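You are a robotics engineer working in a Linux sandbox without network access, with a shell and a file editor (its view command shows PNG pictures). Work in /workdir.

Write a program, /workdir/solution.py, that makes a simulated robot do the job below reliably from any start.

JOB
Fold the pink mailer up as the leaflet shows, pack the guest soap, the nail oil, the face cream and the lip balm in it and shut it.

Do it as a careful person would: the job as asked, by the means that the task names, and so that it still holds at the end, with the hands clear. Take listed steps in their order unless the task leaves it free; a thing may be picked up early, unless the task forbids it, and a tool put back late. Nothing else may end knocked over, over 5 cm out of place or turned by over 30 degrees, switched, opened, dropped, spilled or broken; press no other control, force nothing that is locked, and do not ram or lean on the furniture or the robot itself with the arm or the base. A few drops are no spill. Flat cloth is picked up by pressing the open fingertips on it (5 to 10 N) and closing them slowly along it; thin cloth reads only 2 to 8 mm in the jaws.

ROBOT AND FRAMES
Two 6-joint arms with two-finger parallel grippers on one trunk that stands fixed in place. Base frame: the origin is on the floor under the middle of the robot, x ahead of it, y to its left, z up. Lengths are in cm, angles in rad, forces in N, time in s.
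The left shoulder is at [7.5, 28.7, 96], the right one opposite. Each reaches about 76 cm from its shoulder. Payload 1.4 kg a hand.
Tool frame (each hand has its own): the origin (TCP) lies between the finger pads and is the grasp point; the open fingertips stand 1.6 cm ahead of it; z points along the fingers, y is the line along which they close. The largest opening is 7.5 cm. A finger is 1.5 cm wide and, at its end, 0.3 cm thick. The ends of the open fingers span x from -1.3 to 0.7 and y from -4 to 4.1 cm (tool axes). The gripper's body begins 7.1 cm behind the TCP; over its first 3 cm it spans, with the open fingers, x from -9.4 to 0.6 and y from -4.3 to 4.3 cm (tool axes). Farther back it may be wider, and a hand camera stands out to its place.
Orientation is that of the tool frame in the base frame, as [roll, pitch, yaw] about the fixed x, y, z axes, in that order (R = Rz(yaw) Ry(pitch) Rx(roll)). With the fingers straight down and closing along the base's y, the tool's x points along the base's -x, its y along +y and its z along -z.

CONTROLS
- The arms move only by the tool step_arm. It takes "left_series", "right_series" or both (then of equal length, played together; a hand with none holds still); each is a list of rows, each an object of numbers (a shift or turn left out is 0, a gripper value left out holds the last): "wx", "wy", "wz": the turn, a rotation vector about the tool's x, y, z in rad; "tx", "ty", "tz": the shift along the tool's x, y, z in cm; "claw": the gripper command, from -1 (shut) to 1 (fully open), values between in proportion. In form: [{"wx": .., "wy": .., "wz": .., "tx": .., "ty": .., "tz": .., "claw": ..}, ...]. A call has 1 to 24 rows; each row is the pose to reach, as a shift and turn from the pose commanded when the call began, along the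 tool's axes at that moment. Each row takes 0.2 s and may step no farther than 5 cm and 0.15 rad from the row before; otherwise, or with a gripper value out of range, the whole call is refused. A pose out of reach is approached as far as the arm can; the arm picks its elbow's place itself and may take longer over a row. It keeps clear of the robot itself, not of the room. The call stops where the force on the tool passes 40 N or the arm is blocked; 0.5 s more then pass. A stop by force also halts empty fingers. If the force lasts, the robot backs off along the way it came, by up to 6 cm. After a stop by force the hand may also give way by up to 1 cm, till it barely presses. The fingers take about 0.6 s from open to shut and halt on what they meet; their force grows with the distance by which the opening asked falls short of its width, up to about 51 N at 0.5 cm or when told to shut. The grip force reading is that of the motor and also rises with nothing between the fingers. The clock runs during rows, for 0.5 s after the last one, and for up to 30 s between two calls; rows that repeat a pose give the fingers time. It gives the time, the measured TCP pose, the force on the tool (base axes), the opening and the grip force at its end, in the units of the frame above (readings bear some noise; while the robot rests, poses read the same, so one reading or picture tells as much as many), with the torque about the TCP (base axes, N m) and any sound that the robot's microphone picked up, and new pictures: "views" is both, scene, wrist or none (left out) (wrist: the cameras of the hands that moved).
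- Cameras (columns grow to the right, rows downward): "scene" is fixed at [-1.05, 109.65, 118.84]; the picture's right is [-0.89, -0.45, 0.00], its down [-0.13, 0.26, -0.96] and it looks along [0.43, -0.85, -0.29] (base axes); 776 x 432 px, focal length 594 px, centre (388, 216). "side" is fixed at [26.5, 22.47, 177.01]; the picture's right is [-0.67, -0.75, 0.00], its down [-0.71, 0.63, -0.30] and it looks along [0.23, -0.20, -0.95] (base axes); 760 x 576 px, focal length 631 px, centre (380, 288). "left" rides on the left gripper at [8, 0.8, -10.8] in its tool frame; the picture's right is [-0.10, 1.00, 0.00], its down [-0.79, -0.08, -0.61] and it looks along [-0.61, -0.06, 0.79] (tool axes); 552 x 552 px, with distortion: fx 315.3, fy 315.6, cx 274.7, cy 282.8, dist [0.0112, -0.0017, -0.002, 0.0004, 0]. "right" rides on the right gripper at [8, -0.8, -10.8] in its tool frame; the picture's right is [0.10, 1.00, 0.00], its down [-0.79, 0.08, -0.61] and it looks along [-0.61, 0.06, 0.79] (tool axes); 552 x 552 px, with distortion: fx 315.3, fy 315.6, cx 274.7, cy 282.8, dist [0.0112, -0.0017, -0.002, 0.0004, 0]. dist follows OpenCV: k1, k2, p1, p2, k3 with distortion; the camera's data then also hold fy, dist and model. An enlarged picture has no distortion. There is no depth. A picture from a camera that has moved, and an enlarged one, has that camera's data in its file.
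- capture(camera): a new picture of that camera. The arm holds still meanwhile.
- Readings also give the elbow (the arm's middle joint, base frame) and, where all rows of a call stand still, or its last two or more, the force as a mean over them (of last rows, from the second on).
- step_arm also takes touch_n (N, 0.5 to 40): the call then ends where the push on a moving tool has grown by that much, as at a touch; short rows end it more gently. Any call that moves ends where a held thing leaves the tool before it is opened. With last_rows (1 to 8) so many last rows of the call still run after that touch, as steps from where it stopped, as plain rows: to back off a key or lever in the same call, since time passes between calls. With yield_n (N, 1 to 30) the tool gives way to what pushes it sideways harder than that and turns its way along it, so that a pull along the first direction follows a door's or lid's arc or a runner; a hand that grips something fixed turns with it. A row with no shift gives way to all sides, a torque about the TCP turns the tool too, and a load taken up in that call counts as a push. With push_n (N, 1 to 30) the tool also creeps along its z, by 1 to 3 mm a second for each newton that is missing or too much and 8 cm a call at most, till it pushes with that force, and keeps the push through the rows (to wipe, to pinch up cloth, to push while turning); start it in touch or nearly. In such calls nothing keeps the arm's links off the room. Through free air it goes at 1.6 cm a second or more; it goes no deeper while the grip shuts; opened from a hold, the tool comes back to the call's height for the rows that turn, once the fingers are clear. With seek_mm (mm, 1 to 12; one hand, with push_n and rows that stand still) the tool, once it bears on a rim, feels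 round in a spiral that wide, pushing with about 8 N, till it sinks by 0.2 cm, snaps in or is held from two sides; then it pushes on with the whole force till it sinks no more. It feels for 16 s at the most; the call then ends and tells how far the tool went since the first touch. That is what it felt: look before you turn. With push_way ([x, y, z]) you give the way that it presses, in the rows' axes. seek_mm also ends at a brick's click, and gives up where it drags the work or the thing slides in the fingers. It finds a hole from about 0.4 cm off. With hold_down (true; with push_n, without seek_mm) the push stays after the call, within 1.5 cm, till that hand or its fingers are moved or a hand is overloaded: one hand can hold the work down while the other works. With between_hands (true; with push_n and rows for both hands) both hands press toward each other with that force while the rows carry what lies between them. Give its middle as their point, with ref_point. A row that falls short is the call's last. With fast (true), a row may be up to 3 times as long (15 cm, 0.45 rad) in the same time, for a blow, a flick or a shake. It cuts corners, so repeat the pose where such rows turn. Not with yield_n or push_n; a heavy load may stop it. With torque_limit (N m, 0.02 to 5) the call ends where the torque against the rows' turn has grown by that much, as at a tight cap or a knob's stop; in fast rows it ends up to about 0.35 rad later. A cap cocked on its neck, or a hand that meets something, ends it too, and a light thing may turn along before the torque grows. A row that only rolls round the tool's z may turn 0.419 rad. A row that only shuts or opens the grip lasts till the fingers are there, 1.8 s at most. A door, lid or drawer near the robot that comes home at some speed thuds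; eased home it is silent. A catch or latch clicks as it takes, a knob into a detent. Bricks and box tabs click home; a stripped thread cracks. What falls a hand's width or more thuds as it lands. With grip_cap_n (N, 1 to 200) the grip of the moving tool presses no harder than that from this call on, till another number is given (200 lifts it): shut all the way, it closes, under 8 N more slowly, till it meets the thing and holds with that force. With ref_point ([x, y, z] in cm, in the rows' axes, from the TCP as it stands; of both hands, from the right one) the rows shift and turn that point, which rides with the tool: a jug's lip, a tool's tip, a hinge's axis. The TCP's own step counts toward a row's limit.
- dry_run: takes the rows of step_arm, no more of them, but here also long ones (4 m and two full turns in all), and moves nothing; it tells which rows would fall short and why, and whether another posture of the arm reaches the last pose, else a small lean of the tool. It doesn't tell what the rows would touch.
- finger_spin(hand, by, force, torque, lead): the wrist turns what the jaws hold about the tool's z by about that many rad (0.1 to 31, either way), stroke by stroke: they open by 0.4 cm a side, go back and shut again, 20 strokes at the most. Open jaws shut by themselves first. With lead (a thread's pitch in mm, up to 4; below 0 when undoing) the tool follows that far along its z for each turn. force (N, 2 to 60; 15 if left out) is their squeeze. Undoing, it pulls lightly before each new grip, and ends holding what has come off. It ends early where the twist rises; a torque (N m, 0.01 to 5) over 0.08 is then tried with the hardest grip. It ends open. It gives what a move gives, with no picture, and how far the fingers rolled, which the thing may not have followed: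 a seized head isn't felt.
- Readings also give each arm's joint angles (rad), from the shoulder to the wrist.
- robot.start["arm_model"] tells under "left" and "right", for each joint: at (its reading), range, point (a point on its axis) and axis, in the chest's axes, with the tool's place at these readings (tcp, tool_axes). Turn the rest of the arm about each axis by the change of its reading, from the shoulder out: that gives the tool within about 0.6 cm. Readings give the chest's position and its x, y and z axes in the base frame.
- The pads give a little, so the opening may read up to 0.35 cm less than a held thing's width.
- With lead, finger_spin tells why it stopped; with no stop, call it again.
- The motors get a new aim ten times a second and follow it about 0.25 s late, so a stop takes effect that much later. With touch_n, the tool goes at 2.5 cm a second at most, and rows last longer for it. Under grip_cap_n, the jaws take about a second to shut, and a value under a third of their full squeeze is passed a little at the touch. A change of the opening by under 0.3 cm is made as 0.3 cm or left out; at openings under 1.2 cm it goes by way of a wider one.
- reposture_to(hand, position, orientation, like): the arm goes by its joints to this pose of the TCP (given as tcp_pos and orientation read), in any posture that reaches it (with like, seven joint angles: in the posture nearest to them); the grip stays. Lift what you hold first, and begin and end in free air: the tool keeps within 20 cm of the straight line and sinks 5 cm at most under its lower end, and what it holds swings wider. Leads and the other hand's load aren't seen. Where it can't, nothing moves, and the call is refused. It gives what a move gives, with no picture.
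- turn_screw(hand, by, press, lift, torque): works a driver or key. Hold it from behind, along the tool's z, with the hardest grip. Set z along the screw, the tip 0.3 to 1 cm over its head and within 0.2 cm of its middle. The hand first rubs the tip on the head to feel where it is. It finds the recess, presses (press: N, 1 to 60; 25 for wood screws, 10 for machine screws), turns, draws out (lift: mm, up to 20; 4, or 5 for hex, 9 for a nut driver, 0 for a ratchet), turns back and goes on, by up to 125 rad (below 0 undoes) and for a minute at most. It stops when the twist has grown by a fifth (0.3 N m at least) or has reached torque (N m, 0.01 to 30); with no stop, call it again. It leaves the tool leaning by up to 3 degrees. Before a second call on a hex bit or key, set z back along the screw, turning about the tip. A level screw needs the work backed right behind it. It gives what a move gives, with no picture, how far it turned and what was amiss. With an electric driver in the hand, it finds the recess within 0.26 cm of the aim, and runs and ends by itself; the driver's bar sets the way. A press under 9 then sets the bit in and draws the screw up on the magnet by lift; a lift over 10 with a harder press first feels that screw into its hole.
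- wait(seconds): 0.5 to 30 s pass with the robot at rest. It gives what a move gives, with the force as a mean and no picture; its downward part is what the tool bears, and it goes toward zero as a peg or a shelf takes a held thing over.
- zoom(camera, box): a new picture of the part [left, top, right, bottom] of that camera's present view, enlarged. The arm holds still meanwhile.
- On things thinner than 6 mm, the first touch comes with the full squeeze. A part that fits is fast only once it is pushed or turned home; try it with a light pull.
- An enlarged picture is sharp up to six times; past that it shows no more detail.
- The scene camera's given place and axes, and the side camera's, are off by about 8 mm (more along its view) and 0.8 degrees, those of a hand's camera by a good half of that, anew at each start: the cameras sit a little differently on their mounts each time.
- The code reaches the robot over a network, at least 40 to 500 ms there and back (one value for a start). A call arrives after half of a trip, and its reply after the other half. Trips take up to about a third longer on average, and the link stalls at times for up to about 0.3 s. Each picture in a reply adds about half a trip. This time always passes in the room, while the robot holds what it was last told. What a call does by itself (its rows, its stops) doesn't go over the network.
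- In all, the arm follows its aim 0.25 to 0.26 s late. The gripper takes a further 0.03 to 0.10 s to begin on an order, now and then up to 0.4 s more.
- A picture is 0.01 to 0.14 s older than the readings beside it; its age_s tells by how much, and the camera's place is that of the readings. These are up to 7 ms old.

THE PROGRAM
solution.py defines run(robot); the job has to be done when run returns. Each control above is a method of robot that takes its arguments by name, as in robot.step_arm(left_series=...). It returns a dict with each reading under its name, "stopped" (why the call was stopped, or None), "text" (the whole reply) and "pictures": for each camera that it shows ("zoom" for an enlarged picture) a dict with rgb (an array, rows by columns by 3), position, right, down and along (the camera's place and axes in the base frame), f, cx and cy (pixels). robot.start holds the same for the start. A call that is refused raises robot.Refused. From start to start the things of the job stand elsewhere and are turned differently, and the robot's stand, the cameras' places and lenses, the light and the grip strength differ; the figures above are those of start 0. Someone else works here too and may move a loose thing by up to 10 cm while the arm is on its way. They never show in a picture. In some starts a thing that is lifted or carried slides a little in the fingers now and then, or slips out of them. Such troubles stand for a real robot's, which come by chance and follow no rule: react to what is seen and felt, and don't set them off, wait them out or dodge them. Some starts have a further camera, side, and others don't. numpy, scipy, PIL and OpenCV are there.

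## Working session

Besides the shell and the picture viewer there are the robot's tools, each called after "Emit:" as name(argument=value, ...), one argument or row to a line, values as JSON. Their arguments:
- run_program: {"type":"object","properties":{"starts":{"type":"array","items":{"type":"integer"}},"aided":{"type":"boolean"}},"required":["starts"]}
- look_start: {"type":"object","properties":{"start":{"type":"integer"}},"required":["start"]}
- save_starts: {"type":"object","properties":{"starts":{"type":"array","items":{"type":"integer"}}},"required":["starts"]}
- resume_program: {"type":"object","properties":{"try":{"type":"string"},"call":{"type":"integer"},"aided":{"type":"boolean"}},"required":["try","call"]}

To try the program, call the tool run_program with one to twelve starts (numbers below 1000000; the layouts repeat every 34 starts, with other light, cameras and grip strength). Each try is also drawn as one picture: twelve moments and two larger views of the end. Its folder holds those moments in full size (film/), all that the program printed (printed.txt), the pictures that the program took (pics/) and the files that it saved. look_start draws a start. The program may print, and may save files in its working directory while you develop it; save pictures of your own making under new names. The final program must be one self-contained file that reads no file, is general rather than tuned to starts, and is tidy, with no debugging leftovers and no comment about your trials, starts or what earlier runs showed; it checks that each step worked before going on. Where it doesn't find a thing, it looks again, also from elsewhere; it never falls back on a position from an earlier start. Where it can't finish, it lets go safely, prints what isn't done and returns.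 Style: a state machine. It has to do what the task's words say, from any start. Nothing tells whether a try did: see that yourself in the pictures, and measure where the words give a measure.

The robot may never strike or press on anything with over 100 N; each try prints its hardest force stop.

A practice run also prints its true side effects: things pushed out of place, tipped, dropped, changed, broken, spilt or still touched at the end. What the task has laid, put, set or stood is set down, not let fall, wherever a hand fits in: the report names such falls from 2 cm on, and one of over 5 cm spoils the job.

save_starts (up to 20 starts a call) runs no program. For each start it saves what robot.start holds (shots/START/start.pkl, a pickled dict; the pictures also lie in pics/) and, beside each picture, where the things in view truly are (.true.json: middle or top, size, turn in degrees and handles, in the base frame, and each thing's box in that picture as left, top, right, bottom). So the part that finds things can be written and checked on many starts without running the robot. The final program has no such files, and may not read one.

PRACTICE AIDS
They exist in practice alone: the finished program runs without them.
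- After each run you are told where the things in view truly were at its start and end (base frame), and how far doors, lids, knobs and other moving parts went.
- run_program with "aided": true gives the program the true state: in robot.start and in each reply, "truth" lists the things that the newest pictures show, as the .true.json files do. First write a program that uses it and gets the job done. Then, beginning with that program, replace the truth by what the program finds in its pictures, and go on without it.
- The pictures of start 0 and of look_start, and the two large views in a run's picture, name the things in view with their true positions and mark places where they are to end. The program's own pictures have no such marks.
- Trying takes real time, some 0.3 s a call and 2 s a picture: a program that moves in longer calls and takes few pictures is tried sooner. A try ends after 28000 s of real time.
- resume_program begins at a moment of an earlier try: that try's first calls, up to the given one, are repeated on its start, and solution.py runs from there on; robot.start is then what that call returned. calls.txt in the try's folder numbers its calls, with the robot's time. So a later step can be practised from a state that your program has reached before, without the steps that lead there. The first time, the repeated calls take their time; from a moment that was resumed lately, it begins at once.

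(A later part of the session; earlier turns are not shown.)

```bash
cd /workdir && cat src/j_job.py src/h_bench.py
```

```text
# ---------------------------------------------------------------- the job

PATIENCE = 25  # how often a state may be entered
SURVEYED = np.array([(45, 15, TABLE), (55, -15, TABLE), (66, 18, TABLE), (48, 52, TABLE), (30, 22, TABLE)])


class Survey:
    """Finds the flat blank, calibrates both arms on it and maps the table."""

    def __init__(self, rig):
        self.rig = rig
        self.calibration = Calibration({hand: arm.model for hand, arm in rig.arms.items()})
        self.views = [rig.view('right')]

    def take_view(self, hand):
        self.views.append(self.rig.view(hand))
        return self.calibration.add(self.views[-1])

    def circle_blank(self, hand, wanted):
        """Views the blank from postures that differ as much as they can."""
        arm = self.rig.arms[hand]
        middle = apply(on_table(self.calibration.places[-1]), 5 * EX[None])[0]
        postures, used = self.rig.viewpoints(hand, middle, 27, wanted=200), [arm.aim]
        while self.calibration.count(hand) < wanted:
            if len(used) > 3 * wanted:
                raise Trouble(f'the {hand} camera does not show the blank well')
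            used.append(postures[cdist(postures, used, w=[1, 1, 1, 1, 1, 0.36]).min(1).argmax()])
            self.rig.travel(hand, used[-1], WIDE, margin=3)
            self.take_view(hand)

    def carry_out(self):
        """Returns the mailer."""
        rig = self.rig
        rig.travel('right', PARKED['right'])
        self.take_view('left')
        for target in SURVEYED:
            with contextlib.suppress(Trouble):
                rig.face('left', target, 48)
                self.take_view('left')
        if not self.calibration.views:
            raise Trouble('the flat mailer is not to be seen')
        self.circle_blank('left', self.calibration.count('left') + 7)
        rig.travel('left', PARKED['left'])
        self.circle_blank('right', 8)
        rig.face('right', np.array([45, -22, TABLE]), 48)
        self.take_view('right')
        for view in self.views:
            view.pose = rig.arms[view.hand].model.camera(view.q, view.way)
        mailer = Mailer(self.calibration.places[-1])
        rig.room.survey(self.views, mailer)
        return mailer


class Job:
    """The state machine. Each state returns the next one if its work is seen to be done, and else does a piece of it."""

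    def __init__(self, robot):
        self.rig = Rig(robot)
        self.bench = self.packer = None
        self.folds, self.presses, self.clicks = (collections.Counter() for _ in range(3))

    @property
    def mailer(self):
        return self.bench.mailer

    def folded(self, name, angle, design, *details):
        """Tells whether a crease rests at an angle, and else folds it once more; each fold makes a little less do."""
        if self.mailer[name] >= angle - 3 * min(self.folds[name], 4):
            return True
        self.bench.perform(design, *details)
        self.folds[name] += 1
        return False

    def work_side(self, design, side):
        """Makes a stroke on a side and listens for its two tabs."""
        before = self.rig.clicks
        try:
            self.bench.perform(design, side)
        finally:
            self.clicks[side] += self.rig.clicks - before
        self.presses[side] = self.presses[side] + 1 if design is pressing_ridge else 0

    def survey(self):
        self.bench = Bench(self.rig, Survey(self.rig).carry_out())
        self.packer = Packer(self.bench)
        return self.break_creases

    def break_creases(self):
        if self.mailer['front'] > 22:
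            return self.raise_front
        return self.bench.perform(turning_page)

    def raise_front(self):
        return self.folded('front', 78, raising_front, 143, 20) and self.raise_back

    def raise_back(self):
        return self.folded('back', 74, raising_back, 143, 20) and self.fold_ears

    def fold_ears(self):
        return all(self.folded(name, 79, folding_ear, name, 143, 10) for name in NAMES if 'ear' in name) and self.bend_sides

    def bend_sides(self):
        return all(self.folded(f'{side} outer', 20, tilting, side, 60) for side in SIDE) and self.roll_sides

    def roll_sides(self):
        """Rolled sides are pressed till their tabs click; one that has sprung open is pressed once before it is rolled again."""
        mailer = self.mailer
        loose = sorted((side for side in SIDE if not mailer.rolled(side)), key=lambda side: (mailer.curled(side), mailer[f'{side} wing']))
        for side in sorted(SIDE, key=lambda side: self.clicks[side] + self.presses[side]):
            if side not in loose and self.presses[side] < (1 if loose or self.rig.clicks >= 4 else 3):
                return self.work_side(pressing_ridge, side)
        if len(loose) == 2:
            self.presses.clear()
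            return self.work_side(rolling_sides, loose[1])
        if loose:
            sprung = mailer.curled(loose[0]) and not self.presses[loose[0]]
            return self.work_side(pressing_ridge if sprung else rolling_side, loose[0])
        self.bench.fixed = LATCHED
        self.bench.mailer = self.bench.seen = mailer.changed(LATCHED)
        return self.pack_goods

    def pack_goods(self):
        left = [good for good in self.packer.goods if not good.packed]
        return self.packer.pack(left[0]) if left else self.fold_tuck

    def fold_tuck(self):
        return self.folded('tuck', 46, folding_tuck, 100, 8) and self.fold_wings

    def fold_wings(self):
        return all(self.folded(f'{side} wing', 89, folding_wing, side, 155, 8) for side in SIDE) and self.shut_lid

    def shut_lid(self):
        if self.mailer['lid'] < 72:
            return self.bench.perform(shutting)
        return self.folded('lid', 85, pressing_lid) and self.clear_hands

    def clear_hands(self):
        for hand in SIDE:
            self.bench.park(hand)
        return self.finished

    def finished(self):
        print('The mailer is folded, packed and shut.')

    def give_up(self, state, trouble):
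        if self.bench is not None:
            with contextlib.suppress(Trouble):
                self.bench.back_off()
                self.clear_hands()
        undone = ['the mailer is not folded up'] * (self.bench is None or not self.bench.fixed)
        undone += [f'the {good.name} is not packed' for good in (self.packer.goods if self.packer else list_goods()) if not good.packed]
        undone += ['the hands are not parked' if state == self.clear_hands else 'the mailer is not shut']
        print(f'Stopped at {state.__name__} ({trouble}): {"; ".join(undone)}.')

    def run(self):
        state, visits, trouble = self.survey, 0, None
        while state != self.finished:
            if visits == PATIENCE:
                return self.give_up(state, trouble or 'it does not come right')
            try:
                if trouble and self.bench is not None:
                    self.bench.back_off()
                    self.bench.look()
                following, trouble = state(), None
            except (Trouble, self.rig.robot.Refused, ValueError, IndexError) as error:
                following, trouble = None, error
            state, visits = (following, 0) if following else (state, visits + 1)
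        return self.finished()


def run(robot):
    Job(robot).run()


# ---------------------------------------------------------------- working on the mailer

PARKED = {'left': np.array([-0.7, -0.25, 1.7, 1.3, np.pi / 2, 0]), 'right': np.array([-0.2, -0.25, 1.7, 1.3, np.pi / 2, 0])}


class Bench:
    """Carries out strokes on the mailer and keeps track of it."""

    def __init__(self, rig, mailer):
        self.rig = rig
        self.mailer = self.seen = mailer
        self.loose, self.fixed, self.attempts = [], {}, collections.defaultdict(list)
        self.holder, self.held, self.leaving = None, None, None

    def shapes(self, hand):
        """What a hand has to keep clear of: the mailer as it should be now and, unless that cannot be, as it was last seen."""
        possible = (self.seen.distance(self.rig.arms[hand].balls()) - BALL_RADII).min() > 1
        return [self.mailer, self.seen] if possible and self.holder is None else [self.mailer]

    def turn_to_mailer(self, hand, distance, earlier):
        """Brings a hand's camera to see the mailer, and above all its loose panels, from another side than earlier ones."""
        frames, panels = self.mailer.frames(), RIM_PANEL[::5]
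        points = apply(frames[panels], RIM_POINT[::5, None])[:, 0]
        weights = np.where(np.isin(np.array(NAMES)[panels], self.loose), 3.0, 1.0)
        middle = np.average(points, 0, weights)

        def rate(cameras):
            eyes = cameras[:, :3, 3]
            shown = self.rig.in_sight(cameras, points) & [card_hits(frames, eye, points).min(0) > 0.98 for eye in eyes]
            alike = np.max([unit(eyes - middle) @ unit(eye - middle) for eye in [*earlier, middle]], 0)
            return shown @ weights / weights.sum() - np.abs(unit(eyes - middle)[:, 2] - 0.83) - 1.5 * np.maximum(alike - 0.75, 0)

        self.rig.face(hand, middle, distance, self.shapes(hand), rate)
        arm = self.rig.arms[hand]
        return arm.model.camera(arm.q)[:3, 3]

    def look(self):
        """Finds the mailer's place and shape with both hands' cameras."""
        self.let_go()
        eyes = []
        for distance, enough in ((31, 0.72), (38, 0.65), (46, 0.6), (33, 0.55)):
            for hand in sorted(SIDE, key=lambda hand: self.rig.arms[hand].pose[2, 3]):
                eyes.append(self.turn_to_mailer(hand, distance, eyes))
            views = [self.rig.view(hand) for hand in SIDE]
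            guesses = [self.mailer, self.seen]
            if self.seen['front'] < 20:
                guesses += [self.seen.changed({'back': back}, lying=lying) for back in (10, 22, 35) for lying in ('base', 'back')]
            guesses = [relocated(guess, views) for guess in guesses]
            guess = max(guesses, key=lambda shape: agreement(shape, views, 2))
            found = fit_shape(guess, views, self.loose, self.fixed)
            if shown_share(found, views) > enough:
                hidden = [f'{side} {part}' for side in SIDE if found.rolled(side) for part in FLAP[1:]]
                self.mailer = self.seen = found.changed({name: LATCHED[name] for name in hidden}, lying=found.lying)
                self.loose = []
                return
        raise Trouble('the mailer is not to be seen')

    def confirm(self, hand):
        """Checks with a hand that has come near that the mailer still lies where it was seen."""
        views = [self.rig.view(hand)]
        found = relocated(self.mailer, views)
        moved = np.linalg.norm((found.place - self.mailer.place) * [1, 1, 8])
        if moved > 1.5 and agreement(found, views, 4) > agreement(self.mailer, views, 4) + 30:
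            self.mailer = found
            raise Trouble('the mailer has been moved')

    def rows(self, hand, poses, openings, forces):
        q = self.rig.arms[hand].model.joints(poses)
        q = q + yielding(hand, q, forces)
        return np.c_[q, np.broadcast_to(openings, len(q))]

    def follow(self, hand, poses, openings, forces=np.zeros((1, 3))):
        """Moves a hand along poses at which it pushes with these forces; a hand that holds the card braces against them."""
        paths = {hand: self.rows(hand, poses, openings, forces)}
        if self.holder == OTHER[hand] and np.abs(forces).max() > 0:
            pose, opening, force = (part[-1:] for part in self.held)
            paths[self.holder] = self.rows(self.holder, pose, opening, force - 0.7 * sliding(forces))
        self.rig.play(paths)

    def park(self, hand):
        if self.holder == hand:
            self.let_go()
        if np.abs(self.rig.arms[hand].aim - PARKED[hand]).max() > 0.01:
            self.rig.travel(hand, PARKED[hand], things=self.shapes(hand))

    def approach(self, hand, poses, openings, park=True):
        """Brings a hand to the first of these poses, with the other hand out of the way of them all."""
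        arm, other = self.rig.arms[hand], self.rig.arms[OTHER[hand]]
        q = arm.model.joints(poses)
        if park and self.holder is None and gap_between(arm_balls(arm.model, q, openings), other.balls()).min() < 6:
            self.park(other.hand)
        self.rig.travel(hand, q[0], np.ravel(openings)[0], self.shapes(hand))

    def reach(self, stroke, hand, way):
        self.approach(hand, self.mailer.pose @ np.array([key.pose[way] for key in stroke.keys]),
                      np.array([key.opening[way] for key in stroke.keys]))

    def placed(self, legs):
        """The poses, openings and forces of legs of a stroke, in the robot's frame."""
        poses, openings, forces = map(np.concatenate, zip(*legs))
        return self.mailer.pose @ poses, openings, forces @ self.mailer.pose[:3, :3].T

    def let_go(self):
        hand, self.holder = self.holder, None
        if hand is not None:
            self.follow(hand, *self.leaving)

    def back_off(self):
        """Takes the hands out of the mailer, along their fingers, from wherever a move has ended."""
        for hand, arm in self.rig.arms.items():
            if hand != self.holder and min((shape.distance(arm.balls()) - BALL_RADII).min() for shape in (self.mailer, self.seen)) < 1.5:
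                opening = min(arm.jaws + 2, WIDE) if arm.jaws < 1.5 else arm.jaws
                rows = self.rows(hand, arm.pose @ shift(z=-np.r_[0, 0, 0, 0:8]), opening, 0 * EZ)
                gaps = self.rig.room.body_gap(arm_balls(arm.model, rows[:, :6], opening))
                rows = rows[np.logical_and.accumulate((joint_room(rows[:, :6]) > 0) & (gaps >= min(gaps[0], 0.5)))]
                if len(rows):
                    with contextlib.suppress(Trouble):
                        self.rig.play({hand: rows})
        with contextlib.suppress(Trouble):
            self.let_go()

    def make(self, stroke, plan):
        if plan.hold is not None:
            self.work(plan.hold[0], OTHER[plan.hand], plan.hold[1])
        self.work(stroke, plan.hand, plan.way)
        for sequel in stroke.sequels:
            hand, posture = OTHER[plan.hand], self.rig.arms[plan.hand].balls()
            scores, ways = Planner(self.rig, sequel).beside(hand, self.mailer.place, posture[None])
            if np.isfinite(scores[0]):
                self.work(sequel, hand, ways[0])

    def work(self, stroke, hand, way):
        self.reach(stroke, hand, way)
        if self.holder is None:
            self.confirm(hand)
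        self.play(stroke, hand, way)

    def play(self, stroke, hand, way):
        """Goes through a stroke's keys, up to its pause; at steered ones, the hand is led on by as much as it lags."""
        legs, lead, last_lead = [], np.zeros(3), np.zeros(3)
        last = stroke.pause or len(stroke.keys) - 1
        swings = np.ptp([key.shape.angles for key in stroke.keys], axis=0)
        self.loose += [name for name, swing in zip(NAMES, swings) if swing > 0 and name not in self.loose]
        for k, key in enumerate(stroke.keys[1:last + 1], 1):
            legs.append(stroke.leg(way, k))
            held = stroke.keys[min(k + 1, last)].held
            if k == last or held != key.held or key.dwell or key.steered:
                poses, openings, forces = self.placed(legs)
                lead = lead * key.steered
                leads = np.linspace(last_lead, lead, len(legs[0][0]) + 1)[np.minimum(np.arange(len(poses)) + 1, len(legs[0][0]))]
                self.follow(hand, shift(*leads.T) @ poses, openings, forces)
                self.mailer, legs, last_lead = key.shape.changed(place=self.mailer.place, lying=key.shape.lying), [], lead
            if key.pinched and self.rig.arms[hand].jaws < 0.1:
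                raise Trouble(f'the {hand} hand has missed the card')
            if key.dwell or key.steered:
                lag = self.lag(hand, poses[-1], forces[-1], lead)
                lead = capped(lead + 0.7 * lag * key.steered, 2.0)
                if key.dwell > 3 and lag @ unit(forces[-1]) > 0.2:
                    last_lead = lead = last_lead + min(lag @ unit(forces[-1]), 1.2) * unit(forces[-1])
                    self.follow(hand, shift(*lead) @ poses[-1:], openings[-1:], forces[-1:])
                if key.dwell >= 1:
                    self.rig.wait(key.dwell - 0.5)
            if held != key.held:
                self.park(OTHER[hand])
        if stroke.pause:
            if self.holder is not None:
                self.park(self.holder)
            self.holder, self.held = hand, (shift(*last_lead) @ poses, openings, forces)
            self.leaving = self.placed([stroke.leg(way, k) for k in range(last + 1, len(stroke.keys))])

    def lag(self, hand, pose, force, lead):
        """How far a hand that is led on is short of a pose; it must have met the card about there."""
        lag = tip_of(pose) - tip_of(self.rig.arms[hand].loaded_pose(force))
        if np.linalg.norm([lag, lag + lead], axis=1).min() > 2.5 or (np.array([lag, lag + lead]) @ unit(force)).max() < -1.6:
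            raise Trouble(f'the {hand} hand has lost the card')
        return lag

    def slide_paths(self, goal):
        """Series of places over which the mailer gets to a goal without meeting anything."""
        room, start = self.rig.room, self.mailer.place
        allowed = room.conflicts(self.mailer, start)
        for attempt in range(200):
            stops = start + np.r_[0, np.sort(self.rig.random.random(2)), 1][:, None] * (goal - start)
            stops[1:3] += self.rig.random.normal([-5, 3, 0], [4, 6, 0.1], (2, 3)) * min(attempt / 30, 1)
            size = np.linalg.norm(np.diff(stops, axis=0) * [1, 1, 20], axis=1)
            path = subdivided(stops, np.ceil(size / 1.5))
            if (room.conflicts(self.mailer, path) <= (allowed + 2) * (np.arange(len(path)) < 3)).all():
                yield path

    def slides(self, goals):
        """Paths to the goals, best first, and then paths that go only part of the way."""
        for share, goal in itertools.product((1.0, 0.55, 0.3), goals[:6]):
            for path in itertools.islice(self.slide_paths(goal), 3):
                yield np.r_[[self.mailer.place], path[:int(np.ceil(share * len(path)))]]

    def carry(self, goals):
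        """Takes the mailer by its front wall toward one of the goals."""
        stroke = taking_front(self.mailer, self.rig.random).leave()
        planner = Planner(self.rig, stroke)
        for path in self.slides(goals if len(planner.ways) else []):
            places, clear, grips = shift(z=0.3) @ on_table(path), planner.poses[:, :1], planner.poses[:, 2:3]
            poses = np.concatenate([places[0] @ clear, places[::3] @ grips, places[-1] @ clear], 1)
            choices = []
            for hand, arm in self.rig.arms.items():
                q = arm.model.joints(poses)
                balls = arm_balls(arm.model, q, 3.5)
                card = self.mailer.distance(apply(self.mailer.pose @ inv(places[::3]), balls[:, 1:-1])) - BALL_RADII
                gaps = np.minimum(planner.room_gaps(balls).min(1), card[..., BEHIND_TIP >= 20].min((1, 2)))
                scores = worth([ease(q).min(1) / 0.2, gaps / 1.5, 1.5 - np.abs(np.diff(q, axis=1)).max((1, 2))]) + planner.merits
                choices.append((scores.max(), hand, scores.argmax()))
            score, hand, row = max(choices)
            if np.isfinite(score):
                way, leaving, stroke.keys = planner.ways[row], stroke.keys[2:], stroke.keys[:3]
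                self.park(OTHER[hand])
                self.approach(hand, poses[row], 3.5)
                self.confirm(hand)
                self.play(stroke, hand, way)
                self.follow(hand, places @ grips[row], 0.0)
                self.mailer, stroke.keys = self.mailer.changed(place=path[-1]), leaving
                self.play(stroke, hand, way)
                return True
        return False

    def _draggers(self, hand, path, count=300):
        """Ways for shut fingertips to ride on flat card or the box's sides along a path: their scores, points, poses and balls."""
        rig, model = self.rig, self.rig.arms[hand].model
        points = rig.random.permutation(FACE_POINT[cdist(FACE_POINT, RIM_POINT[RIM_CUT]).min(1) > 2])[:count] + CARD * EZ
        if self.fixed:
            points = spot(rig.random.uniform(-4, 4, count), rig.random.choice([-9, 9], count), 6.1)
        points = points[self.mailer.distance(apply(self.mailer.pose, points)) < 0.3]
        tips = np.swapaxes(apply(on_table(path), points), 0, 1)
        bearing = np.arctan2(tips[..., 1] - 30 * SIDE[hand], tips[..., 0] - 6) / DEG
        pitch = rig.random.uniform(-25, 5, (len(points), 1)) - np.clip(np.hypot(tips[..., 1] - 30 * SIDE[hand], tips[..., 0] - 6).max(1, keepdims=True) - 44, 0, 8)
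        poses = hand_pose(tips.reshape(-1, 3), bearing.ravel(), 0, np.broadcast_to(pitch, bearing.shape).ravel()).reshape(*bearing.shape, 4, 4)
        q = model.joints(poses)
        balls = arm_balls(model, q, 0.0)
        card = self.mailer.distance(apply(self.mailer.pose @ inv(on_table(path)), balls)) - BALL_RADII
        room = np.minimum(np.where(BEHIND_TIP < 6, 9, np.minimum(card, rig.room.gaps(balls))).min(-1), rig.room.body_gap(balls)).min(1)
        scores = worth([ease(q, 0.7).min(1) / 0.2, room / 1.5, (rig.room.depth[grid_cells(tips)].min(1) - 1.5) / 2])
        return [part[np.isfinite(scores)][:60] for part in (scores, points, poses, balls)]

    def drag(self, goals):
        """Both hands press lightly on the mailer and slide it toward one of the goals."""
        for path in self.slides(goals):
            left, right = (self._draggers(hand, path) for hand in SIDE)
            scores = left[0][:, None] + right[0] + worth([(cdist(left[1], right[1]) - 12) / 12])
            for i, j in np.transpose(np.unravel_index(np.argsort(-scores, None), scores.shape))[:300]:
                if np.isfinite(scores[i, j]) and all(gap_between(a, b) > 3 for a, b in zip(left[3][i], right[3][j])):
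                    self._slide({'left': left[2][i], 'right': right[2][j]})
                    self.mailer = self.mailer.changed(place=path[-1])
                    return True
        return False

    def _slide(self, tracks):
        paths = {}
        self.park('right')
        for hand, track in tracks.items():
            self.approach(hand, shift(z=3) @ track[:1], 0.0, park=False)
            pull = 3.3 * unit(np.gradient(track[:, :3, 3], axis=0)) - 5 * EZ
            landing = shift(z=[2, 1.2, 0.6, 0.2, 0, 0, 0])
            pressing = np.outer([0, 0, 0, 0, 0, 2.5, 5], -EZ)
            q = self.rig.arms[hand].model.joints(np.r_[landing @ track[0], track, landing[::-1] @ track[-1], [shift(z=3.5) @ track[-1]]])
            paths[hand] = np.c_[q + yielding(hand, q, np.r_[pressing, pull, pressing[::-1], [0 * EZ]]), np.zeros(len(q))]
        self.confirm('left')
        self.rig.play(paths)

    def prepare(self, stroke, least):
        """A plan for a stroke; or None, after moving the mailer to where the hands can work better."""
        planner = Planner(self.rig, stroke)
        plan = planner.plan(self.mailer.place)
        if plan is None or plan.score < least:
            goals = [other.place for other in planner.other_places() if plan is None or other.score > plan.score + 0.4]
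            if goals and (self.mailer['front'] > 45 and self.carry(goals) or self.drag(goals)):
                self.look()
                return None
        return plan

    def perform(self, design, *details):
        """Makes a stroke and looks at what has come of it."""
        for least in (-0.9, -1.2, -1.6, -np.inf, -np.inf):
            stroke = design(self.mailer, self.rig.random, *details)
            stroke.shun(self.attempts[design, details])
            plan = self.prepare(stroke, least - 0.3 * len(stroke.sequels))
            if plan is not None:
                self.attempts[design, details].append((plan.hand, stroke.attitudes()[plan.way]))
                self.make(stroke, plan)
                return self.look()
        raise Trouble('the hands cannot get at the mailer')
```

```bash
cd /workdir && cat src/f_strokes.py
```

```text
# ---------------------------------------------------------------- strokes

def hand_pose(at, heading=0, lean=0, pitch=0, twist=0, outer=0):
    """The tool poses that put the fingertips at a point; angles are in degrees.

    The heading (from v) tells which way is outward. The hand leans that way, pitches in the plane of its
    fingers and twists about its own axis. The point lies `outer` cm outward of the middle between the tips.
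    """
    corner = 0.6 * np.abs(np.sin(pitch * DEG))
    return (shift(*np.transpose(at)) @ turn(EZ, heading * DEG) @ turn(EX, -lean * DEG) @ shift(0, -outer, corner)
            @ turn(EY, pitch * DEG) @ shift(z=TIP) @ turn(EZ, twist * DEG) @ DOWN)


def spot(u, v, z):
    return np.column_stack(np.broadcast_arrays(u, v, z))


def steps(first, last, most):
    """Evenly spaced values after the first, up to the last."""
    return np.linspace(first, last, int(np.ceil(abs(last - first) / most)) + 1)[1:]


def heading_of(direction):
    return np.arctan2(-direction[0], direction[1]) / DEG


def rest_angle(angle, dwell=0.0):
    """Where a crease springs back to after it was held at an angle for so long."""
    return (0.66 - 0.12 * np.exp(-dwell / 7)) * (angle - 12)


def effort(rest, angle):
    """The share of its full moment with which a crease that rests at one angle resists being held at another."""
    return np.clip((angle - rest) / (12 + 0.6 * rest), -1, 1)


def side_parts(side):
    return [name for name in NAMES if side in name and 'wing' not in name]


def card_gaps(mailer, poses, openings, touched=(), behind=0.0):
    """How far hands stay from the card, but for fingertips on the touched panels; gaps near the tips count for more."""
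    back, radii = BEHIND_TIP[:len(HAND_BALLS)], HAND_BALLS[:, 3]
    balls = hand_balls(mailer.pose @ poses, openings)
    distance = np.minimum(mailer.distance(balls, [name for name in NAMES if name not in touched]),
                          np.where(back > behind, mailer.distance(balls, touched), np.inf))
    return ((distance - radii) * np.clip(7 / back, 1, 3)).min(-1)


@dataclasses.dataclass
class Key:
    """A moment of a stroke: the mailer's shape, and pose, opening and push for each of the stroke's ways."""
    shape: Mailer
    pose: np.ndarray = None
    opening: np.ndarray = 0.0
    force: np.ndarray = 0.0
    touched: tuple = ()
    behind: float = 4.5
    pace: float = 1.0
    dwell: float = 0.0
    held: bool = True
    steered: bool = False
    pinched: bool = False


class Stroke:
    """Many ways for a hand to make one stroke on the mailer, while the other hand may hold it down."""

    def __init__(self, mailer, random, count, **first):
        self.mailer, self.random, self.count = mailer, random, count
        self.holding = lambda: holding_down(self, (-11, -21), (22, 21))
        self.latest, self.keys, self.pause = Key(mailer, **first), [], None
        self.gaps, self.costs = np.full(count, 9.0), np.zeros(count)
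        self.suits, self.sequels = dict.fromkeys(SIDE, np.zeros(count)), []

    def between(self, low, high):
        return self.random.uniform(low, high, self.count)

    def either(self, *values):
        return self.random.choice(values, self.count)

    def add(self, **changes):
        key = self.latest = dataclasses.replace(self.latest, **{'dwell': 0.0, 'pinched': False, **changes})
        key.opening, key.force = np.broadcast_to(key.opening, self.count), np.broadcast_to(key.force, (self.count, 3))
        self.keys.append(key)
        if changes.keys() & {'shape', 'pose', 'opening'}:
            self.keep_clear(key.shape)

    def hold_during(self, work, force):
        """The hand presses down, and pauses while the other one works."""
        self.add(force=self.latest.force * [1, 1, 0] - force * EZ, pace=1.3)
        self.pause = len(self.keys) - 1
        for key in work[::-2]:
            if key.held:
                self.keep_clear(key.shape)

    def keep_clear(self, shape):
        key, clear = self.latest, self.gaps > 0
        gaps = card_gaps(shape, key.pose[clear], key.opening[clear], key.touched, key.behind)
        self.gaps[clear] = np.minimum(self.gaps[clear], gaps)

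    def attitudes(self):
        return self.keys[len(self.keys) // 2].pose[:, :3, :3]

    def shun(self, attempts):
        """Ways count for less the more often a hand has been tried in much the same attitude."""
        for hand in SIDE:
            alike = sum(np.exp(-2.5 * ((self.attitudes() - attitude)**2).sum((1, 2))) for used, attitude in attempts if used == hand)
            self.suits[hand] = self.suits[hand] - 0.4 * np.maximum(alike - 1, 0)

    def leg(self, way, k):
        """The poses, openings and forces of the rows that lead to key k."""
        last, key = self.keys[k - 1:k + 1]
        begin, end = last.pose[way] @ shift(z=TIP), key.pose[way] @ shift(z=TIP)
        move = as_six(inv(begin) @ end)
        size = max(np.linalg.norm(move[:3]), np.linalg.norm(move[3:]) / 0.1, abs(key.opening[way] - last.opening[way]) / 1.2,
                   np.linalg.norm(key.force[way] - last.force[way]) / 2.5, 0.01)
        count = [np.ceil(size / key.pace)]
        return (np.array([begin @ nudge(six) @ shift(z=-TIP) for six in subdivided([0 * move, move], count)]),
                subdivided([last.opening[way], key.opening[way]], count), subdivided([last.force[way], key.force[way]], count))


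def holding_down(work, low, high):
    """Both fingertips press on card between two corners that stays flat while the other hand works."""
    flat = np.flatnonzero(np.all([key.shape.frames()[:, 2, 2] > np.cos(8 * DEG) for key in work.keys if key.held], 0))
    ways = work.random.uniform([*low, -180, -56, 2], [*high, 180, 30, 7], (80000, 5))
    for x, y in itertools.product((-1, 1), (-1j, 1j)):
        corner = ways[:, :2] @ [1, 1j] + (x + y * (ways[:, 4] / 2 + 0.7)) * np.exp(1j * ways[:, 2] * DEG)
        ways = ways[np.isin(panel_at(np.c_[corner.real, corner.imag]), flat)]
    u, v, heading, pitch, opening = ways[:10000].T
    stroke = Stroke(work.mailer, work.random, len(u), touched=np.array(NAMES)[flat], behind=6, opening=opening, pace=0.7)
    stroke.costs += np.maximum(np.maximum(np.abs(u) - HALF_DEPTH, np.abs(v) - HALF_WIDTH), 0) / 80
    for height in (3, 0):
        stroke.add(pose=hand_pose(spot(u, v, CARD + height), heading, 0, pitch))
    stroke.hold_during(work.keys, 19)
    stroke.add(force=0.0)
    stroke.add(pose=stroke.keys[0].pose)
    return stroke


class Hook(Stroke):
    """The pad of the outer finger catches the edge of a panel and takes it along as a level crease folds."""

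    def aim(self, crease, panel, edge, leans, pitches=(-50, 50), lying='base'):
        self.crease, self.panel, self.edge, self.lying = crease, panel, edge, lying
        self.away = np.cross(EZ, CREASE_AXIS[NAMES.index(panel)])
        self.lean, self.pitch, self.twist = self.between(*leans), self.between(*pitches), self.either(0, 180)
        self.costs += np.abs(self.pitch) / pitches[1] / 3

    def move(self, angle, depth, push=0.0, squeeze=None, down=0.0, gap=0.0, **changes):
        """The edge lies so deep on the pad, which pushes across the card, squeezes along it and presses down."""
        shape = self.mailer.changed({self.crease: angle}, lying=self.lying)
        opening = np.interp(angle - 20 * (self.panel == 'lid'), [15, 50], [WIDE, 2.5])
        frame = shape.frame(self.panel)
        along, normal = frame[:3, :3] @ self.away, frame[:3, 2]
        rise = np.arctan2(along[2], along @ self.away)
        slope = np.maximum((90 - self.lean) * DEG, rise)[:, None]
        tip = (apply(frame, self.edge) - depth * (np.cos(slope) * self.away + np.sin(slope) * EZ)
               - CARD / 2 * normal + gap * self.away)
        lever = ((self.edge - CREASE_AT[NAMES.index(self.crease)]) @ self.away)[:, None] - depth * (slope == rise)
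        push = push * CREASE_MOMENT[self.crease] / lever
        if squeeze is None:
            squeeze = push * np.tan(np.maximum(slope - rise + np.interp(angle, [60, 90, 125, 150], [-15, 15, 25, 15]) * DEG, 0))
        self.add(shape=shape, pose=hand_pose(tip, heading_of(self.away), self.lean, self.pitch, self.twist, opening / 2),
                 opening=opening, force=push * normal - squeeze * along - down * EZ, **changes)

    def fold(self, angle, depth, dwell):
        """Folds the crease to an angle, and goes back with it till it is at rest."""
        start = self.mailer[self.crease]
        rest = max(rest_angle(angle, dwell), start)
        self.move(start, -2, gap=1.3)
        self.move(start, depth, gap=1.3)
        for now in np.r_[start, steps(start, angle, 17)]:
            self.move(now, depth, effort(start, now), pace=0.9, dwell=dwell * (now == angle), steered=now > start)
        for now in steps(angle, rest, 25):
            self.move(now, depth, effort(rest, now), pace=1.0, steered=False)
        self.move(rest, depth, gap=2.0)
        self.move(rest, -2.5, gap=2.2, pace=1.5)
        return self


def front_edge(stroke):
    return spot(-11.43, stroke.between(2.8, 7.3) * stroke.either(-1, 1), 0)


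def turning_page(mailer, random):
    """With the lid held down, the front is lifted like a page, which breaks the back crease.

    The fingers then take the front wall and set it down upright, which breaks its crease too.
    """
    stroke = Hook(mailer, random, 1200, touched=('front', 'base'))
    stroke.aim('back', 'front', front_edge(stroke), (6, 12), (-35, 35), 'back')
    stroke.holding = lambda: holding_down(stroke, (8, -12), (14, 12))

    def grip(back, front, opening=0.0, outer=0.0, lying='back', **changes):
        shape = mailer.changed({'back': back, 'front': front}, lying=lying)
        pose = hand_pose(stroke.edge + 2.8 * EX, heading_of(-EX), 90, stroke.pitch, stroke.twist, outer)
        stroke.add(shape=shape, pose=shape.frame('front') @ pose, opening=opening, **changes)

    start = max(mailer['back'], 8.5)
    if mailer['back'] < 7:
        stroke.move(0, -2.5, gap=0.35)
        stroke.move(0, 0, gap=0.35, pace=0.7)
        stroke.move(0, 0, gap=0.35, down=2.5)
        stroke.move(0, 0, squeeze=2.5, down=2.5, pace=0.4)
        stroke.move(0, 0, squeeze=7, down=5.5, pace=0.8)
        stroke.move(0, 0, squeeze=7, down=1.8, pace=0.25, dwell=0.1)
        stroke.move(0, 0, squeeze=7, pace=1.5)
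        stroke.move(12, 0, 1, squeeze=7)
        stroke.move(28, 0, 1, squeeze=6.5, dwell=0.1)
        stroke.move(44, 0, 1, squeeze=5, dwell=1.5)
        stroke.move(28, 0, squeeze=2.5)
        stroke.move(14, 0, squeeze=1)
        stroke.move(14, 0, gap=1.2)
    else:
        stroke.move(start, -2.5, gap=1.2)
    stroke.move(start, 2, gap=1.2, pace=0.8)
    stroke.move(start, 2, squeeze=1.5)
    for now in steps(start, 62, 15):
        stroke.move(now, 2, effort(start, now), dwell=0.1 * (now == 62))
    grip(78, 0, 2.5, 1.1, behind=6, force=[2, 0, 0])
    grip(78, 0, dwell=5, pinched=True)
    grip(58, 30, force=0.0)
    grip(35, 55)
    grip(0, 90, held=False)
    grip(35, 110, lying='base', dwell=6)
    grip(35, 80, lying='base')
    stroke.add(shape=mailer.changed({'back': 35, 'front': 60}), opening=4.5)
    stroke.add(pose=stroke.latest.pose @ shift(z=-5))
    return stroke


def raising_front(mailer, random, angle, dwell):
    stroke = Hook(mailer, random, 600, touched=('front',))
    stroke.aim('front', 'front', front_edge(stroke), (45 - min(mailer['front'], 60), 30))
    return stroke.fold(angle, 1.2, dwell)


def raising_back(mailer, random, angle, dwell):
    """The back wall is folded by way of a wing of the lid, whose creases are still stiff; one wing is kept flat."""
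    stroke = Hook(mailer, random, 3000, touched=('left wing', 'right wing'))
    share = stroke.between(0.45, 0.7)
    sides = [s for side, s in SIDE.items() if mailer[f'{side} wing'] > mailer[f'{OTHER[side]} wing'] - 7 or mailer.rolled(side)]
    edge = spot(21.65 - 1.72 * share, stroke.either(*sides) * (8.2 + 4.87 * share), 0)
    stroke.aim('back', 'lid', edge, (25 - min(mailer['back'], 40), 45))
    return stroke.fold(angle, 2.4, dwell)


class Pinch(Stroke):
    """The fingers take a panel by its faces and move with it."""

    def take(self, panel, at, away, pitches, depth, opening=3.5):
        self.panel, self.away, self.depth = panel, away, depth
        self.pitch = self.between(*pitches)
        self.grip = hand_pose(at - depth * away, heading_of(away), 90, self.pitch, self.either(0, 180))
        self.move(self.mailer, depth + 2.5, opening=opening, touched=(panel,), behind=depth + 3)
        self.move(self.mailer)
        self.add(opening=0.0, dwell=0.4, pinched=True)

    def move(self, shape, drawn=0.0, **changes):
        self.add(shape=shape, pose=shape.frame(self.panel) @ shift(*drawn * self.away) @ self.grip, **changes)

    def leave(self):
        self.add(opening=self.keys[0].opening, force=0.0, dwell=0.2, pace=1.0)
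        self.move(self.latest.shape, self.depth + 2.5)
        return self


def taking_front(mailer, random, count=100):
    stroke = Pinch(mailer, random, count, held=False)
    stroke.take('front', spot(-11.43, stroke.between(-7, 7), 0), -EX, (-50, 50), 2.8)
    stroke.costs += np.abs(stroke.pitch) / 150
    return stroke


def tilting(mailer, random, side, angle):
    """The mailer is tilted onto a side flap, which the table so bends up."""
    stroke, name = taking_front(mailer, random, 500), f'{side} outer'
    rest = rest_angle(angle, 5)
    for now in np.r_[steps(0, angle, 15), steps(angle, 0, 15)]:
        stroke.move(mailer.changed({name: now}, lying=name), dwell=5 * (now == angle))
    stroke.latest.shape = mailer.changed({name: rest})
    return stroke.leave()


def folding_ear(mailer, random, name, angle, dwell):
    return pushing(mailer, random, name, 4.2, (6.8, 7.7) if 'back' in name else (-7.7, -6.8), angle, dwell)


def pushing(mailer, random, name, radius, along, angle, dwell, steered=False):
    """The tip of the shut fingers pushes a panel to an angle and lets it spring back."""
    stroke = Stroke(mailer, random, 30000, touched=(name,), behind=1.5)
    along, start = stroke.between(*along), mailer[name]
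    way = np.sign(angle - start)
    rest = max(rest_angle(angle, dwell), start) if way > 0 else start
    first = np.array([stroke.between(-80, 80), stroke.between(-80, 80), stroke.between(-180, 180)])
    change = random.normal(0, abs(angle - start) / 4, first.shape)
    stroke.costs += np.linalg.norm(change, axis=0) / 400

    def move(now, push=0.0, gap=0.0, drawn=0.0, **changes):
        lean, pitch, twist = first + change * (now - start) / (angle - start)
        pose = turn(EX, -lean * DEG) @ turn(EY, pitch * DEG) @ turn(EZ, twist * DEG)
        middle = mailer.by_crease(name, along, radius, now, -CARD / 2)
        normal = (mailer.by_crease(name, along, radius, now, way - CARD / 2) - middle)[0]
        offset = gap + CARD / 2 + np.abs(normal @ pose[:, :3, :3]) @ [0.6, 0.3, 0]
        stroke.add(shape=mailer.changed({name: now}), **changes,
                   force=-normal * abs(push) * CREASE_MOMENT[name] / radius,
                   pose=shift(*(middle + np.outer(offset, normal)).T) @ pose @ shift(z=TIP + drawn) @ DOWN)

    move(start, gap=1.2, drawn=5)
    move(start, gap=1.2)
    for now in np.r_[start, steps(start, angle, 20)]:
        move(now, effort(start, now), pace=0.6, dwell=dwell * (now == angle), steered=steered and now != start)
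    for now in steps(angle, rest, 25):
        move(now, effort(rest, now), pace=0.7, steered=False)
    move(rest, gap=1.2)
    move(rest, gap=1.2, drawn=5, pace=1.2)
    return stroke


def drawing_up(stroke, side, force):
    """The fingers take an ear of the back wall and draw that wall upright; a curled flap is first pushed aside."""
    shape, s, ear = stroke.latest.shape, SIDE[side], f'{side} back ear'
    upright, aside = {'back': 92, ear: 90}, {f'{side} outer': 35} if shape.curled(side) else {}
    grip = hand_pose((1.8, 9 * s, 2.6), heading_of(s * EY), 0, -s * stroke.between(25, 55), stroke.either(0, 180))
    first = shape.frame(ear) @ inv(shape.changed(upright).frame(ear)) @ grip
    for inward, height in ((4, 7), (4, 3.7)) if aside else ():
        stroke.add(pose=shift(0, -s * inward, height) @ first, opening=1.0, touched=side_parts(side), behind=7.5)
    stroke.add(shape=shape.changed(aside), pose=shift(z=3.6) @ first, opening=3.0, touched=side_parts(side), behind=7.5)
    stroke.add(pose=first)
    stroke.add(opening=0.0, pace=0.6)
    stroke.add(shape=shape.changed(aside | upright), pose=grip, force=-force * np.array([0.5, 0, 0.86]), dwell=1)
    return stroke


def releasing(stroke, height):
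    stroke.add(force=0.0)
    stroke.add(opening=3.5, pace=1.0)
    stroke.add(pose=shift(z=height) @ stroke.latest.pose, pace=1.4)
    return stroke


def righting(mailer, random, side):
    return releasing(drawing_up(Stroke(mailer, random, 300), side, 9), 5.5)


def holding_front(work):
    """The fingers hold the front wall upright and press it on the table."""
    stroke = taking_front(work.mailer, work.random, 1500)
    stroke.move(work.mailer.changed({'front': 92}), force=-3 * EZ)
    stroke.hold_during(work.keys, 15)
    stroke.add(force=0.0)
    return stroke.leave()


class Roll(Stroke):
    """A hand works on a side flap. Points and forces are complex numbers: outward is real, upward imaginary."""

    def aim(self, side, pitches):
        self.sign, self.names = SIDE[side], [f'{side} {part}' for part in FLAP]
        self.start = np.array([self.mailer[name] for name in self.names])
        self.u, self.pitch, self.twist = self.between(-1, 1.5), -self.sign * self.between(*pitches), self.either(0, 180)
        self.latest.shape = self.mailer.changed({'front': 90})
        self.holding = lambda: holding_front(self)

    def shaped(self, angles):
        return self.mailer.changed({'front': 90, 'back': max(self.mailer['back'], 85), **dict(zip(self.names, angles))})

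    def point(self, angles, v):
        """The place of a point on the flap's outer face."""
        at = self.shaped(angles).frame(self.names[2 * (v > 15.5)]) @ [0, self.sign * v, -CARD / 2, 1]
        return complex(self.sign * at[1], at[2])

    def move(self, angles, tip, lean=0.0, opening=0.0, force=0j, finger=-1, **changes):
        """Puts the tip of the inner (-1) or the outer (1) finger at a point."""
        pose = hand_pose(spot(self.u, self.sign * tip.real, tip.imag), heading_of(self.sign * EY), lean, self.pitch, self.twist, finger * opening / 2)
        self.add(shape=self.shaped(angles), pose=pose, opening=opening, force=[0, self.sign * force.real, force.imag], **changes)

    def push(self, angles, force, opening, slant=0.0, offset=0j, **changes):
        """The inner finger pushes on the flap near its edge."""
        rise = sum(angles)
        lean = slant * np.interp(rise, [100, 220], [1, 0])
        bite = np.interp(rise, [90, 150], [1.8, 1.3]) + 1j * np.interp(rise, [150, 190], [0.3, 0])
        tip = self.point(angles, 21.37) + offset - np.exp(1j * np.maximum(90 - lean, rise) * DEG) * bite
        self.move(angles, tip, lean, opening, force * (1j - np.interp(rise, [45, 75], [1.5, 0])) * np.exp(1j * rise * DEG), **changes)


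def rolling_side(mailer, random, side):
    """A side flap is pushed up and over the ears, and the fingers close on the double wall and hold it."""
    stroke = Roll(mailer, random, 2000)
    stroke.aim(side, (5, 45))
    start, slant = stroke.start, stroke.between(15, 40)
    if not mailer.curled(side):
        if not mailer.rolled(OTHER[side]):
            releasing(drawing_up(stroke, side, 4), 4.5)
        stroke.push(start, 0, 0, slant, -3 + 4j, touched=stroke.names, behind=4.5, pace=1.6)
        stroke.push(start, 0, 0, slant, 2.5 + 4j)
        sagged = max(start[0] - 14, 11)
        stroke.push((sagged, *start[1:]), 0, 0, slant, 2.0, pace=1.0)
        for now in np.r_[sagged, steps(sagged, 90, 15)]:
            stroke.push((now, *start[1:] + 5 * (now > sagged)), 0.8, np.interp(now, [45, 90], [0, 5]), slant, pace=0.8)
        for angles, force in (((91, 22, 8), 1.6), ((91, 45, 12), 1.8), ((90, 70, 16), 2.0), ((89, 88, 24), 2.0)):
            if sum(angles) > 90 + sum(start[1:]):
                stroke.push(angles, force, 7.0, slant, pace=0.7, steered=True)
    else:
        stroke.move(start, stroke.point(start, 13.3) + 3 + 7j, slant, WIDE, finger=1, touched=side_parts(side), behind=5)
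        for now, offset, force in ((start[0], 3, 0), (start[0], 1, 0), (75, 0.3, -1.2), (90, 0, -2.2)):
            stroke.move((now, *start[1:]), stroke.point((now, *start[1:]), 13.3) + offset, slant, WIDE, force, 1, pace=0.8)
        stroke.move((90, 50, 66), 5.0 + 4.9j, 15, 4.7, -2.5)
    for angles, tip, force in (((90, 80, 48), 5.3 + 3.5j, -1.5 - 2.5j), ((90, 85, 60), 5.7 + 2j, -3.5j), ((90, 85, 68), 6.1 + 1.3j, -2j)):
        stroke.move(angles, tip, 0, 9.6 - tip.real, force, touched=side_parts(side), steered=True, pace=0.5)
    stroke.move((90, 70, 110), 8.6 + 1.5j, 0, 0.78, -1, steered=False, dwell=1.5)
    stroke.hold_during([], 14)
    stroke.add(force=0.0)
    for opening, tip in ((1.6, 9.8 + 1.5j), (7.0, 9.9 + 1.9j), (7.0, 9.9 + 5j), (7.0, 12 + 10j)):
        stroke.move((90, 80, 100), tip, 0, opening, finger=1, pace=1.0)
    return stroke


def rolling_sides(mailer, random, first):
    """While one hand holds the side that it has rolled, the other one rights the back wall and rolls the second side."""
    stroke, second = rolling_side(mailer, random, first), OTHER[first]
    upright = righting(stroke.keys[stroke.pause].shape, random, second)
    designs = [pressing_ridge] * int(mailer.curled(second)) + [rolling_side]
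    stroke.sequels = [upright] + [design(upright.latest.shape, random, second) for design in designs]
    return stroke


def pressing_ridge(mailer, random, side):
    """The pad of the inner finger presses the top of a side down; the outer finger stands that side up if it has sprung open."""
    stroke = Roll(mailer, random, 2000, touched=side_parts(side), behind=5, pace=0.8)
    stroke.aim(side, (-20, 45))
    start, lean = stroke.start, stroke.between(57, 67)
    stroke.costs += np.abs(lean - 63) / 30
    upright, tip = (90, *start[1:]), 8.9 + 6.4j - 1.4 * np.exp(1j * (90 - lean) * DEG)
    if mailer.rolled(side):
        for height in (3, 0.6):
            stroke.move(start, tip + height * 1j, lean, 5.2)
    else:
        for now, offset, force in ((start[0], 5 + 3j, 0), (start[0], 1.2, 0), (72, 0.2, -2), (90, 0, -4)):
            stroke.move((now, *start[1:]), stroke.point((now, *start[1:]), 12) + offset, lean, WIDE, force, 1)
        stroke.move(upright, tip, lean, 3.6, -4 - 1j)
        stroke.move(upright, tip, lean, 3.6, -4 - 12j, dwell=0.1)
    stroke.move((90, 90, min(start[2], 90)), tip - 0.4 - 0.5j, lean, 5.2, -3 - 21j, dwell=2.5, pace=0.3)
    stroke.move(upright, tip, lean, 5.2, pace=1.0)
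    stroke.move(start, tip + 3 + 3j, lean, WIDE)
    stroke.move(start, tip + 8 + 7j, lean, WIDE, pace=1.4)
    return stroke


def folding_tuck(mailer, random, angle, dwell):
    """The fingers take the tuck and turn it, while they keep the lid upright."""
    stroke, start = Pinch(mailer, random, 3000), mailer['tuck']
    stroke.holding = lambda: holding_front(stroke)
    rest = max(rest_angle(angle, dwell), start)
    stroke.take('tuck', spot(27.45, stroke.between(-6, 6), 0), EX, (-85, 85), 3.2, 4.5)
    for now in steps(start, angle, 20):
        stroke.move(mailer.changed({'tuck': now}), force=1.3 * effort(start, now) * EX, dwell=dwell * (now == angle))
    for now in steps(angle, rest, 25):
        stroke.move(mailer.changed({'tuck': now}), force=1.3 * effort(rest, now) * EX)
    return stroke.leave()


def folding_wing(mailer, random, side, angle, dwell):
    """A wing is pushed near the lid's crease, where that bears the push."""
    stroke = pushing(mailer, random, f'{side} wing', 3.9, (16.2, 17.0), angle, dwell, True)
    stroke.holding = lambda: holding_front(stroke)
    return stroke


def backing(work):
    """Both fingertips stand behind the back wall."""
    stroke = Stroke(work.mailer, work.random, 3000, touched=('back', 'lid'), behind=2.5, opening=WIDE, pace=0.7)
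    lean, pitch, twist = stroke.between(-25, 25), stroke.between(5, 70), stroke.either(0, 180)
    for gap, raised in ((2.5, 3), (1.2, 0), (0.1, 0)):
        at = spot(5.83 + gap + 0.6 * np.cos(pitch * DEG), 0, 4.7 - np.abs(lean) / 16 + raised)
        stroke.add(pose=hand_pose(at, 0, lean, pitch, twist))
    stroke.hold_during(work.keys, 0)
    stroke.add(pose=stroke.keys[0].pose)
    return stroke


def shutting(mailer, random):
    """The fingers straddle the tuck's crease and lead the tuck in behind the front wall; the rear one presses the lid home.

    If the lid leans forward already, the push on the tuck would slide the box, so the other hand backs it.
    """
    stroke = Stroke(mailer, random, 2000, held=mailer['lid'] > 30, touched=('lid', 'tuck'), behind=6, pace=0.6)
    stroke.holding = lambda: backing(stroke)
    v, pitch, twist = stroke.between(-2, 2), stroke.between(-35, 35), stroke.either(0, 180)
    start, slant = mailer['lid'], stroke.between(24, 32)
    stroke.costs += np.abs(pitch) / 80

    def straddle(lid, tuck, spread=0.0, drawn=0.0, **changes):
        shape, lean = mailer.changed({'lid': lid, 'tuck': tuck}), lid - slant
        tip, normal = shape.by_crease('tuck', v, 3.3), shape.frame('lid')[:3, 2]
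        opening = spread + (shape.by_crease('lid', v, 0) - tip) @ normal / (spot(np.cos(lean * DEG), 0, np.sin(lean * DEG)) @ normal)
        stroke.add(shape=shape, pose=shift(z=drawn) @ hand_pose(tip, heading_of(-EX), lean, pitch, twist, opening / 2), opening=opening, **changes)

    def press(lid, lean, opening, drawn=0.0, **changes):
        shape = mailer.changed({'lid': lid, 'tuck': 180 - lid})
        pose = hand_pose(shape.by_crease('lid', v, 8.3), heading_of(-EX), lean, pitch, twist, -opening / 2)
        stroke.add(shape=shape, pose=shift(z=drawn) @ pose, opening=opening, **changes)

    straddle(start, mailer['tuck'], 1.5, 3.5)
    straddle(start, mailer['tuck'], 1.5)
    for tuck, spread, force in ((90, 1.2, -3.5 * EZ), (115, 0.8, EX - 4.5 * EZ), (120, 0, -5 * EZ)):
        straddle(start, tuck, spread, force=turn(EY, -start * DEG)[:3, :3] @ force, steered=True)
    for now in steps(start, max(start + 2, 68), 18):
        straddle(now, 120, -0.3 * now / 68, force=-np.interp(now, [15, 45], [4.5, 2.2]) * EZ, pace=0.7, steered=False)
    press(78, 25, 4.2, force=-2.5 * EZ, pace=0.5)
    press(90, 0, 5.0, force=-4 * EZ, dwell=0.1, held=False)
    press(90, 0, 5.0, force=-12 * EZ, dwell=3)
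    press(90, 0, 5.0, force=0.0, pace=1.0)
    press(90, 0, 5.0, 5)
    return stroke


def pressing_lid(mailer, random):
    """Both fingertips press the lid down near its front edge."""
    stroke = Stroke(mailer, random, 600, held=False, touched=('lid', 'tuck'), behind=6, opening=4.0, pace=0.7)
    v, heading, pitch = stroke.between(-2, 2), stroke.either(0, 180) + stroke.between(-45, 45), stroke.between(-40, 30)
    for height, force, dwell in ((5, 0, 0), (0, 2, 0), (0, 12, 8), (0, 0, 0), (5, 0, 0)):
        stroke.add(pose=hand_pose(spot(-2.4, v, 6 + height), heading, 0, pitch), force=-force * EZ, dwell=dwell,
                   shape=mailer.changed({'lid': 91, 'tuck': 89}) if stroke.keys else mailer)
    return stroke
```

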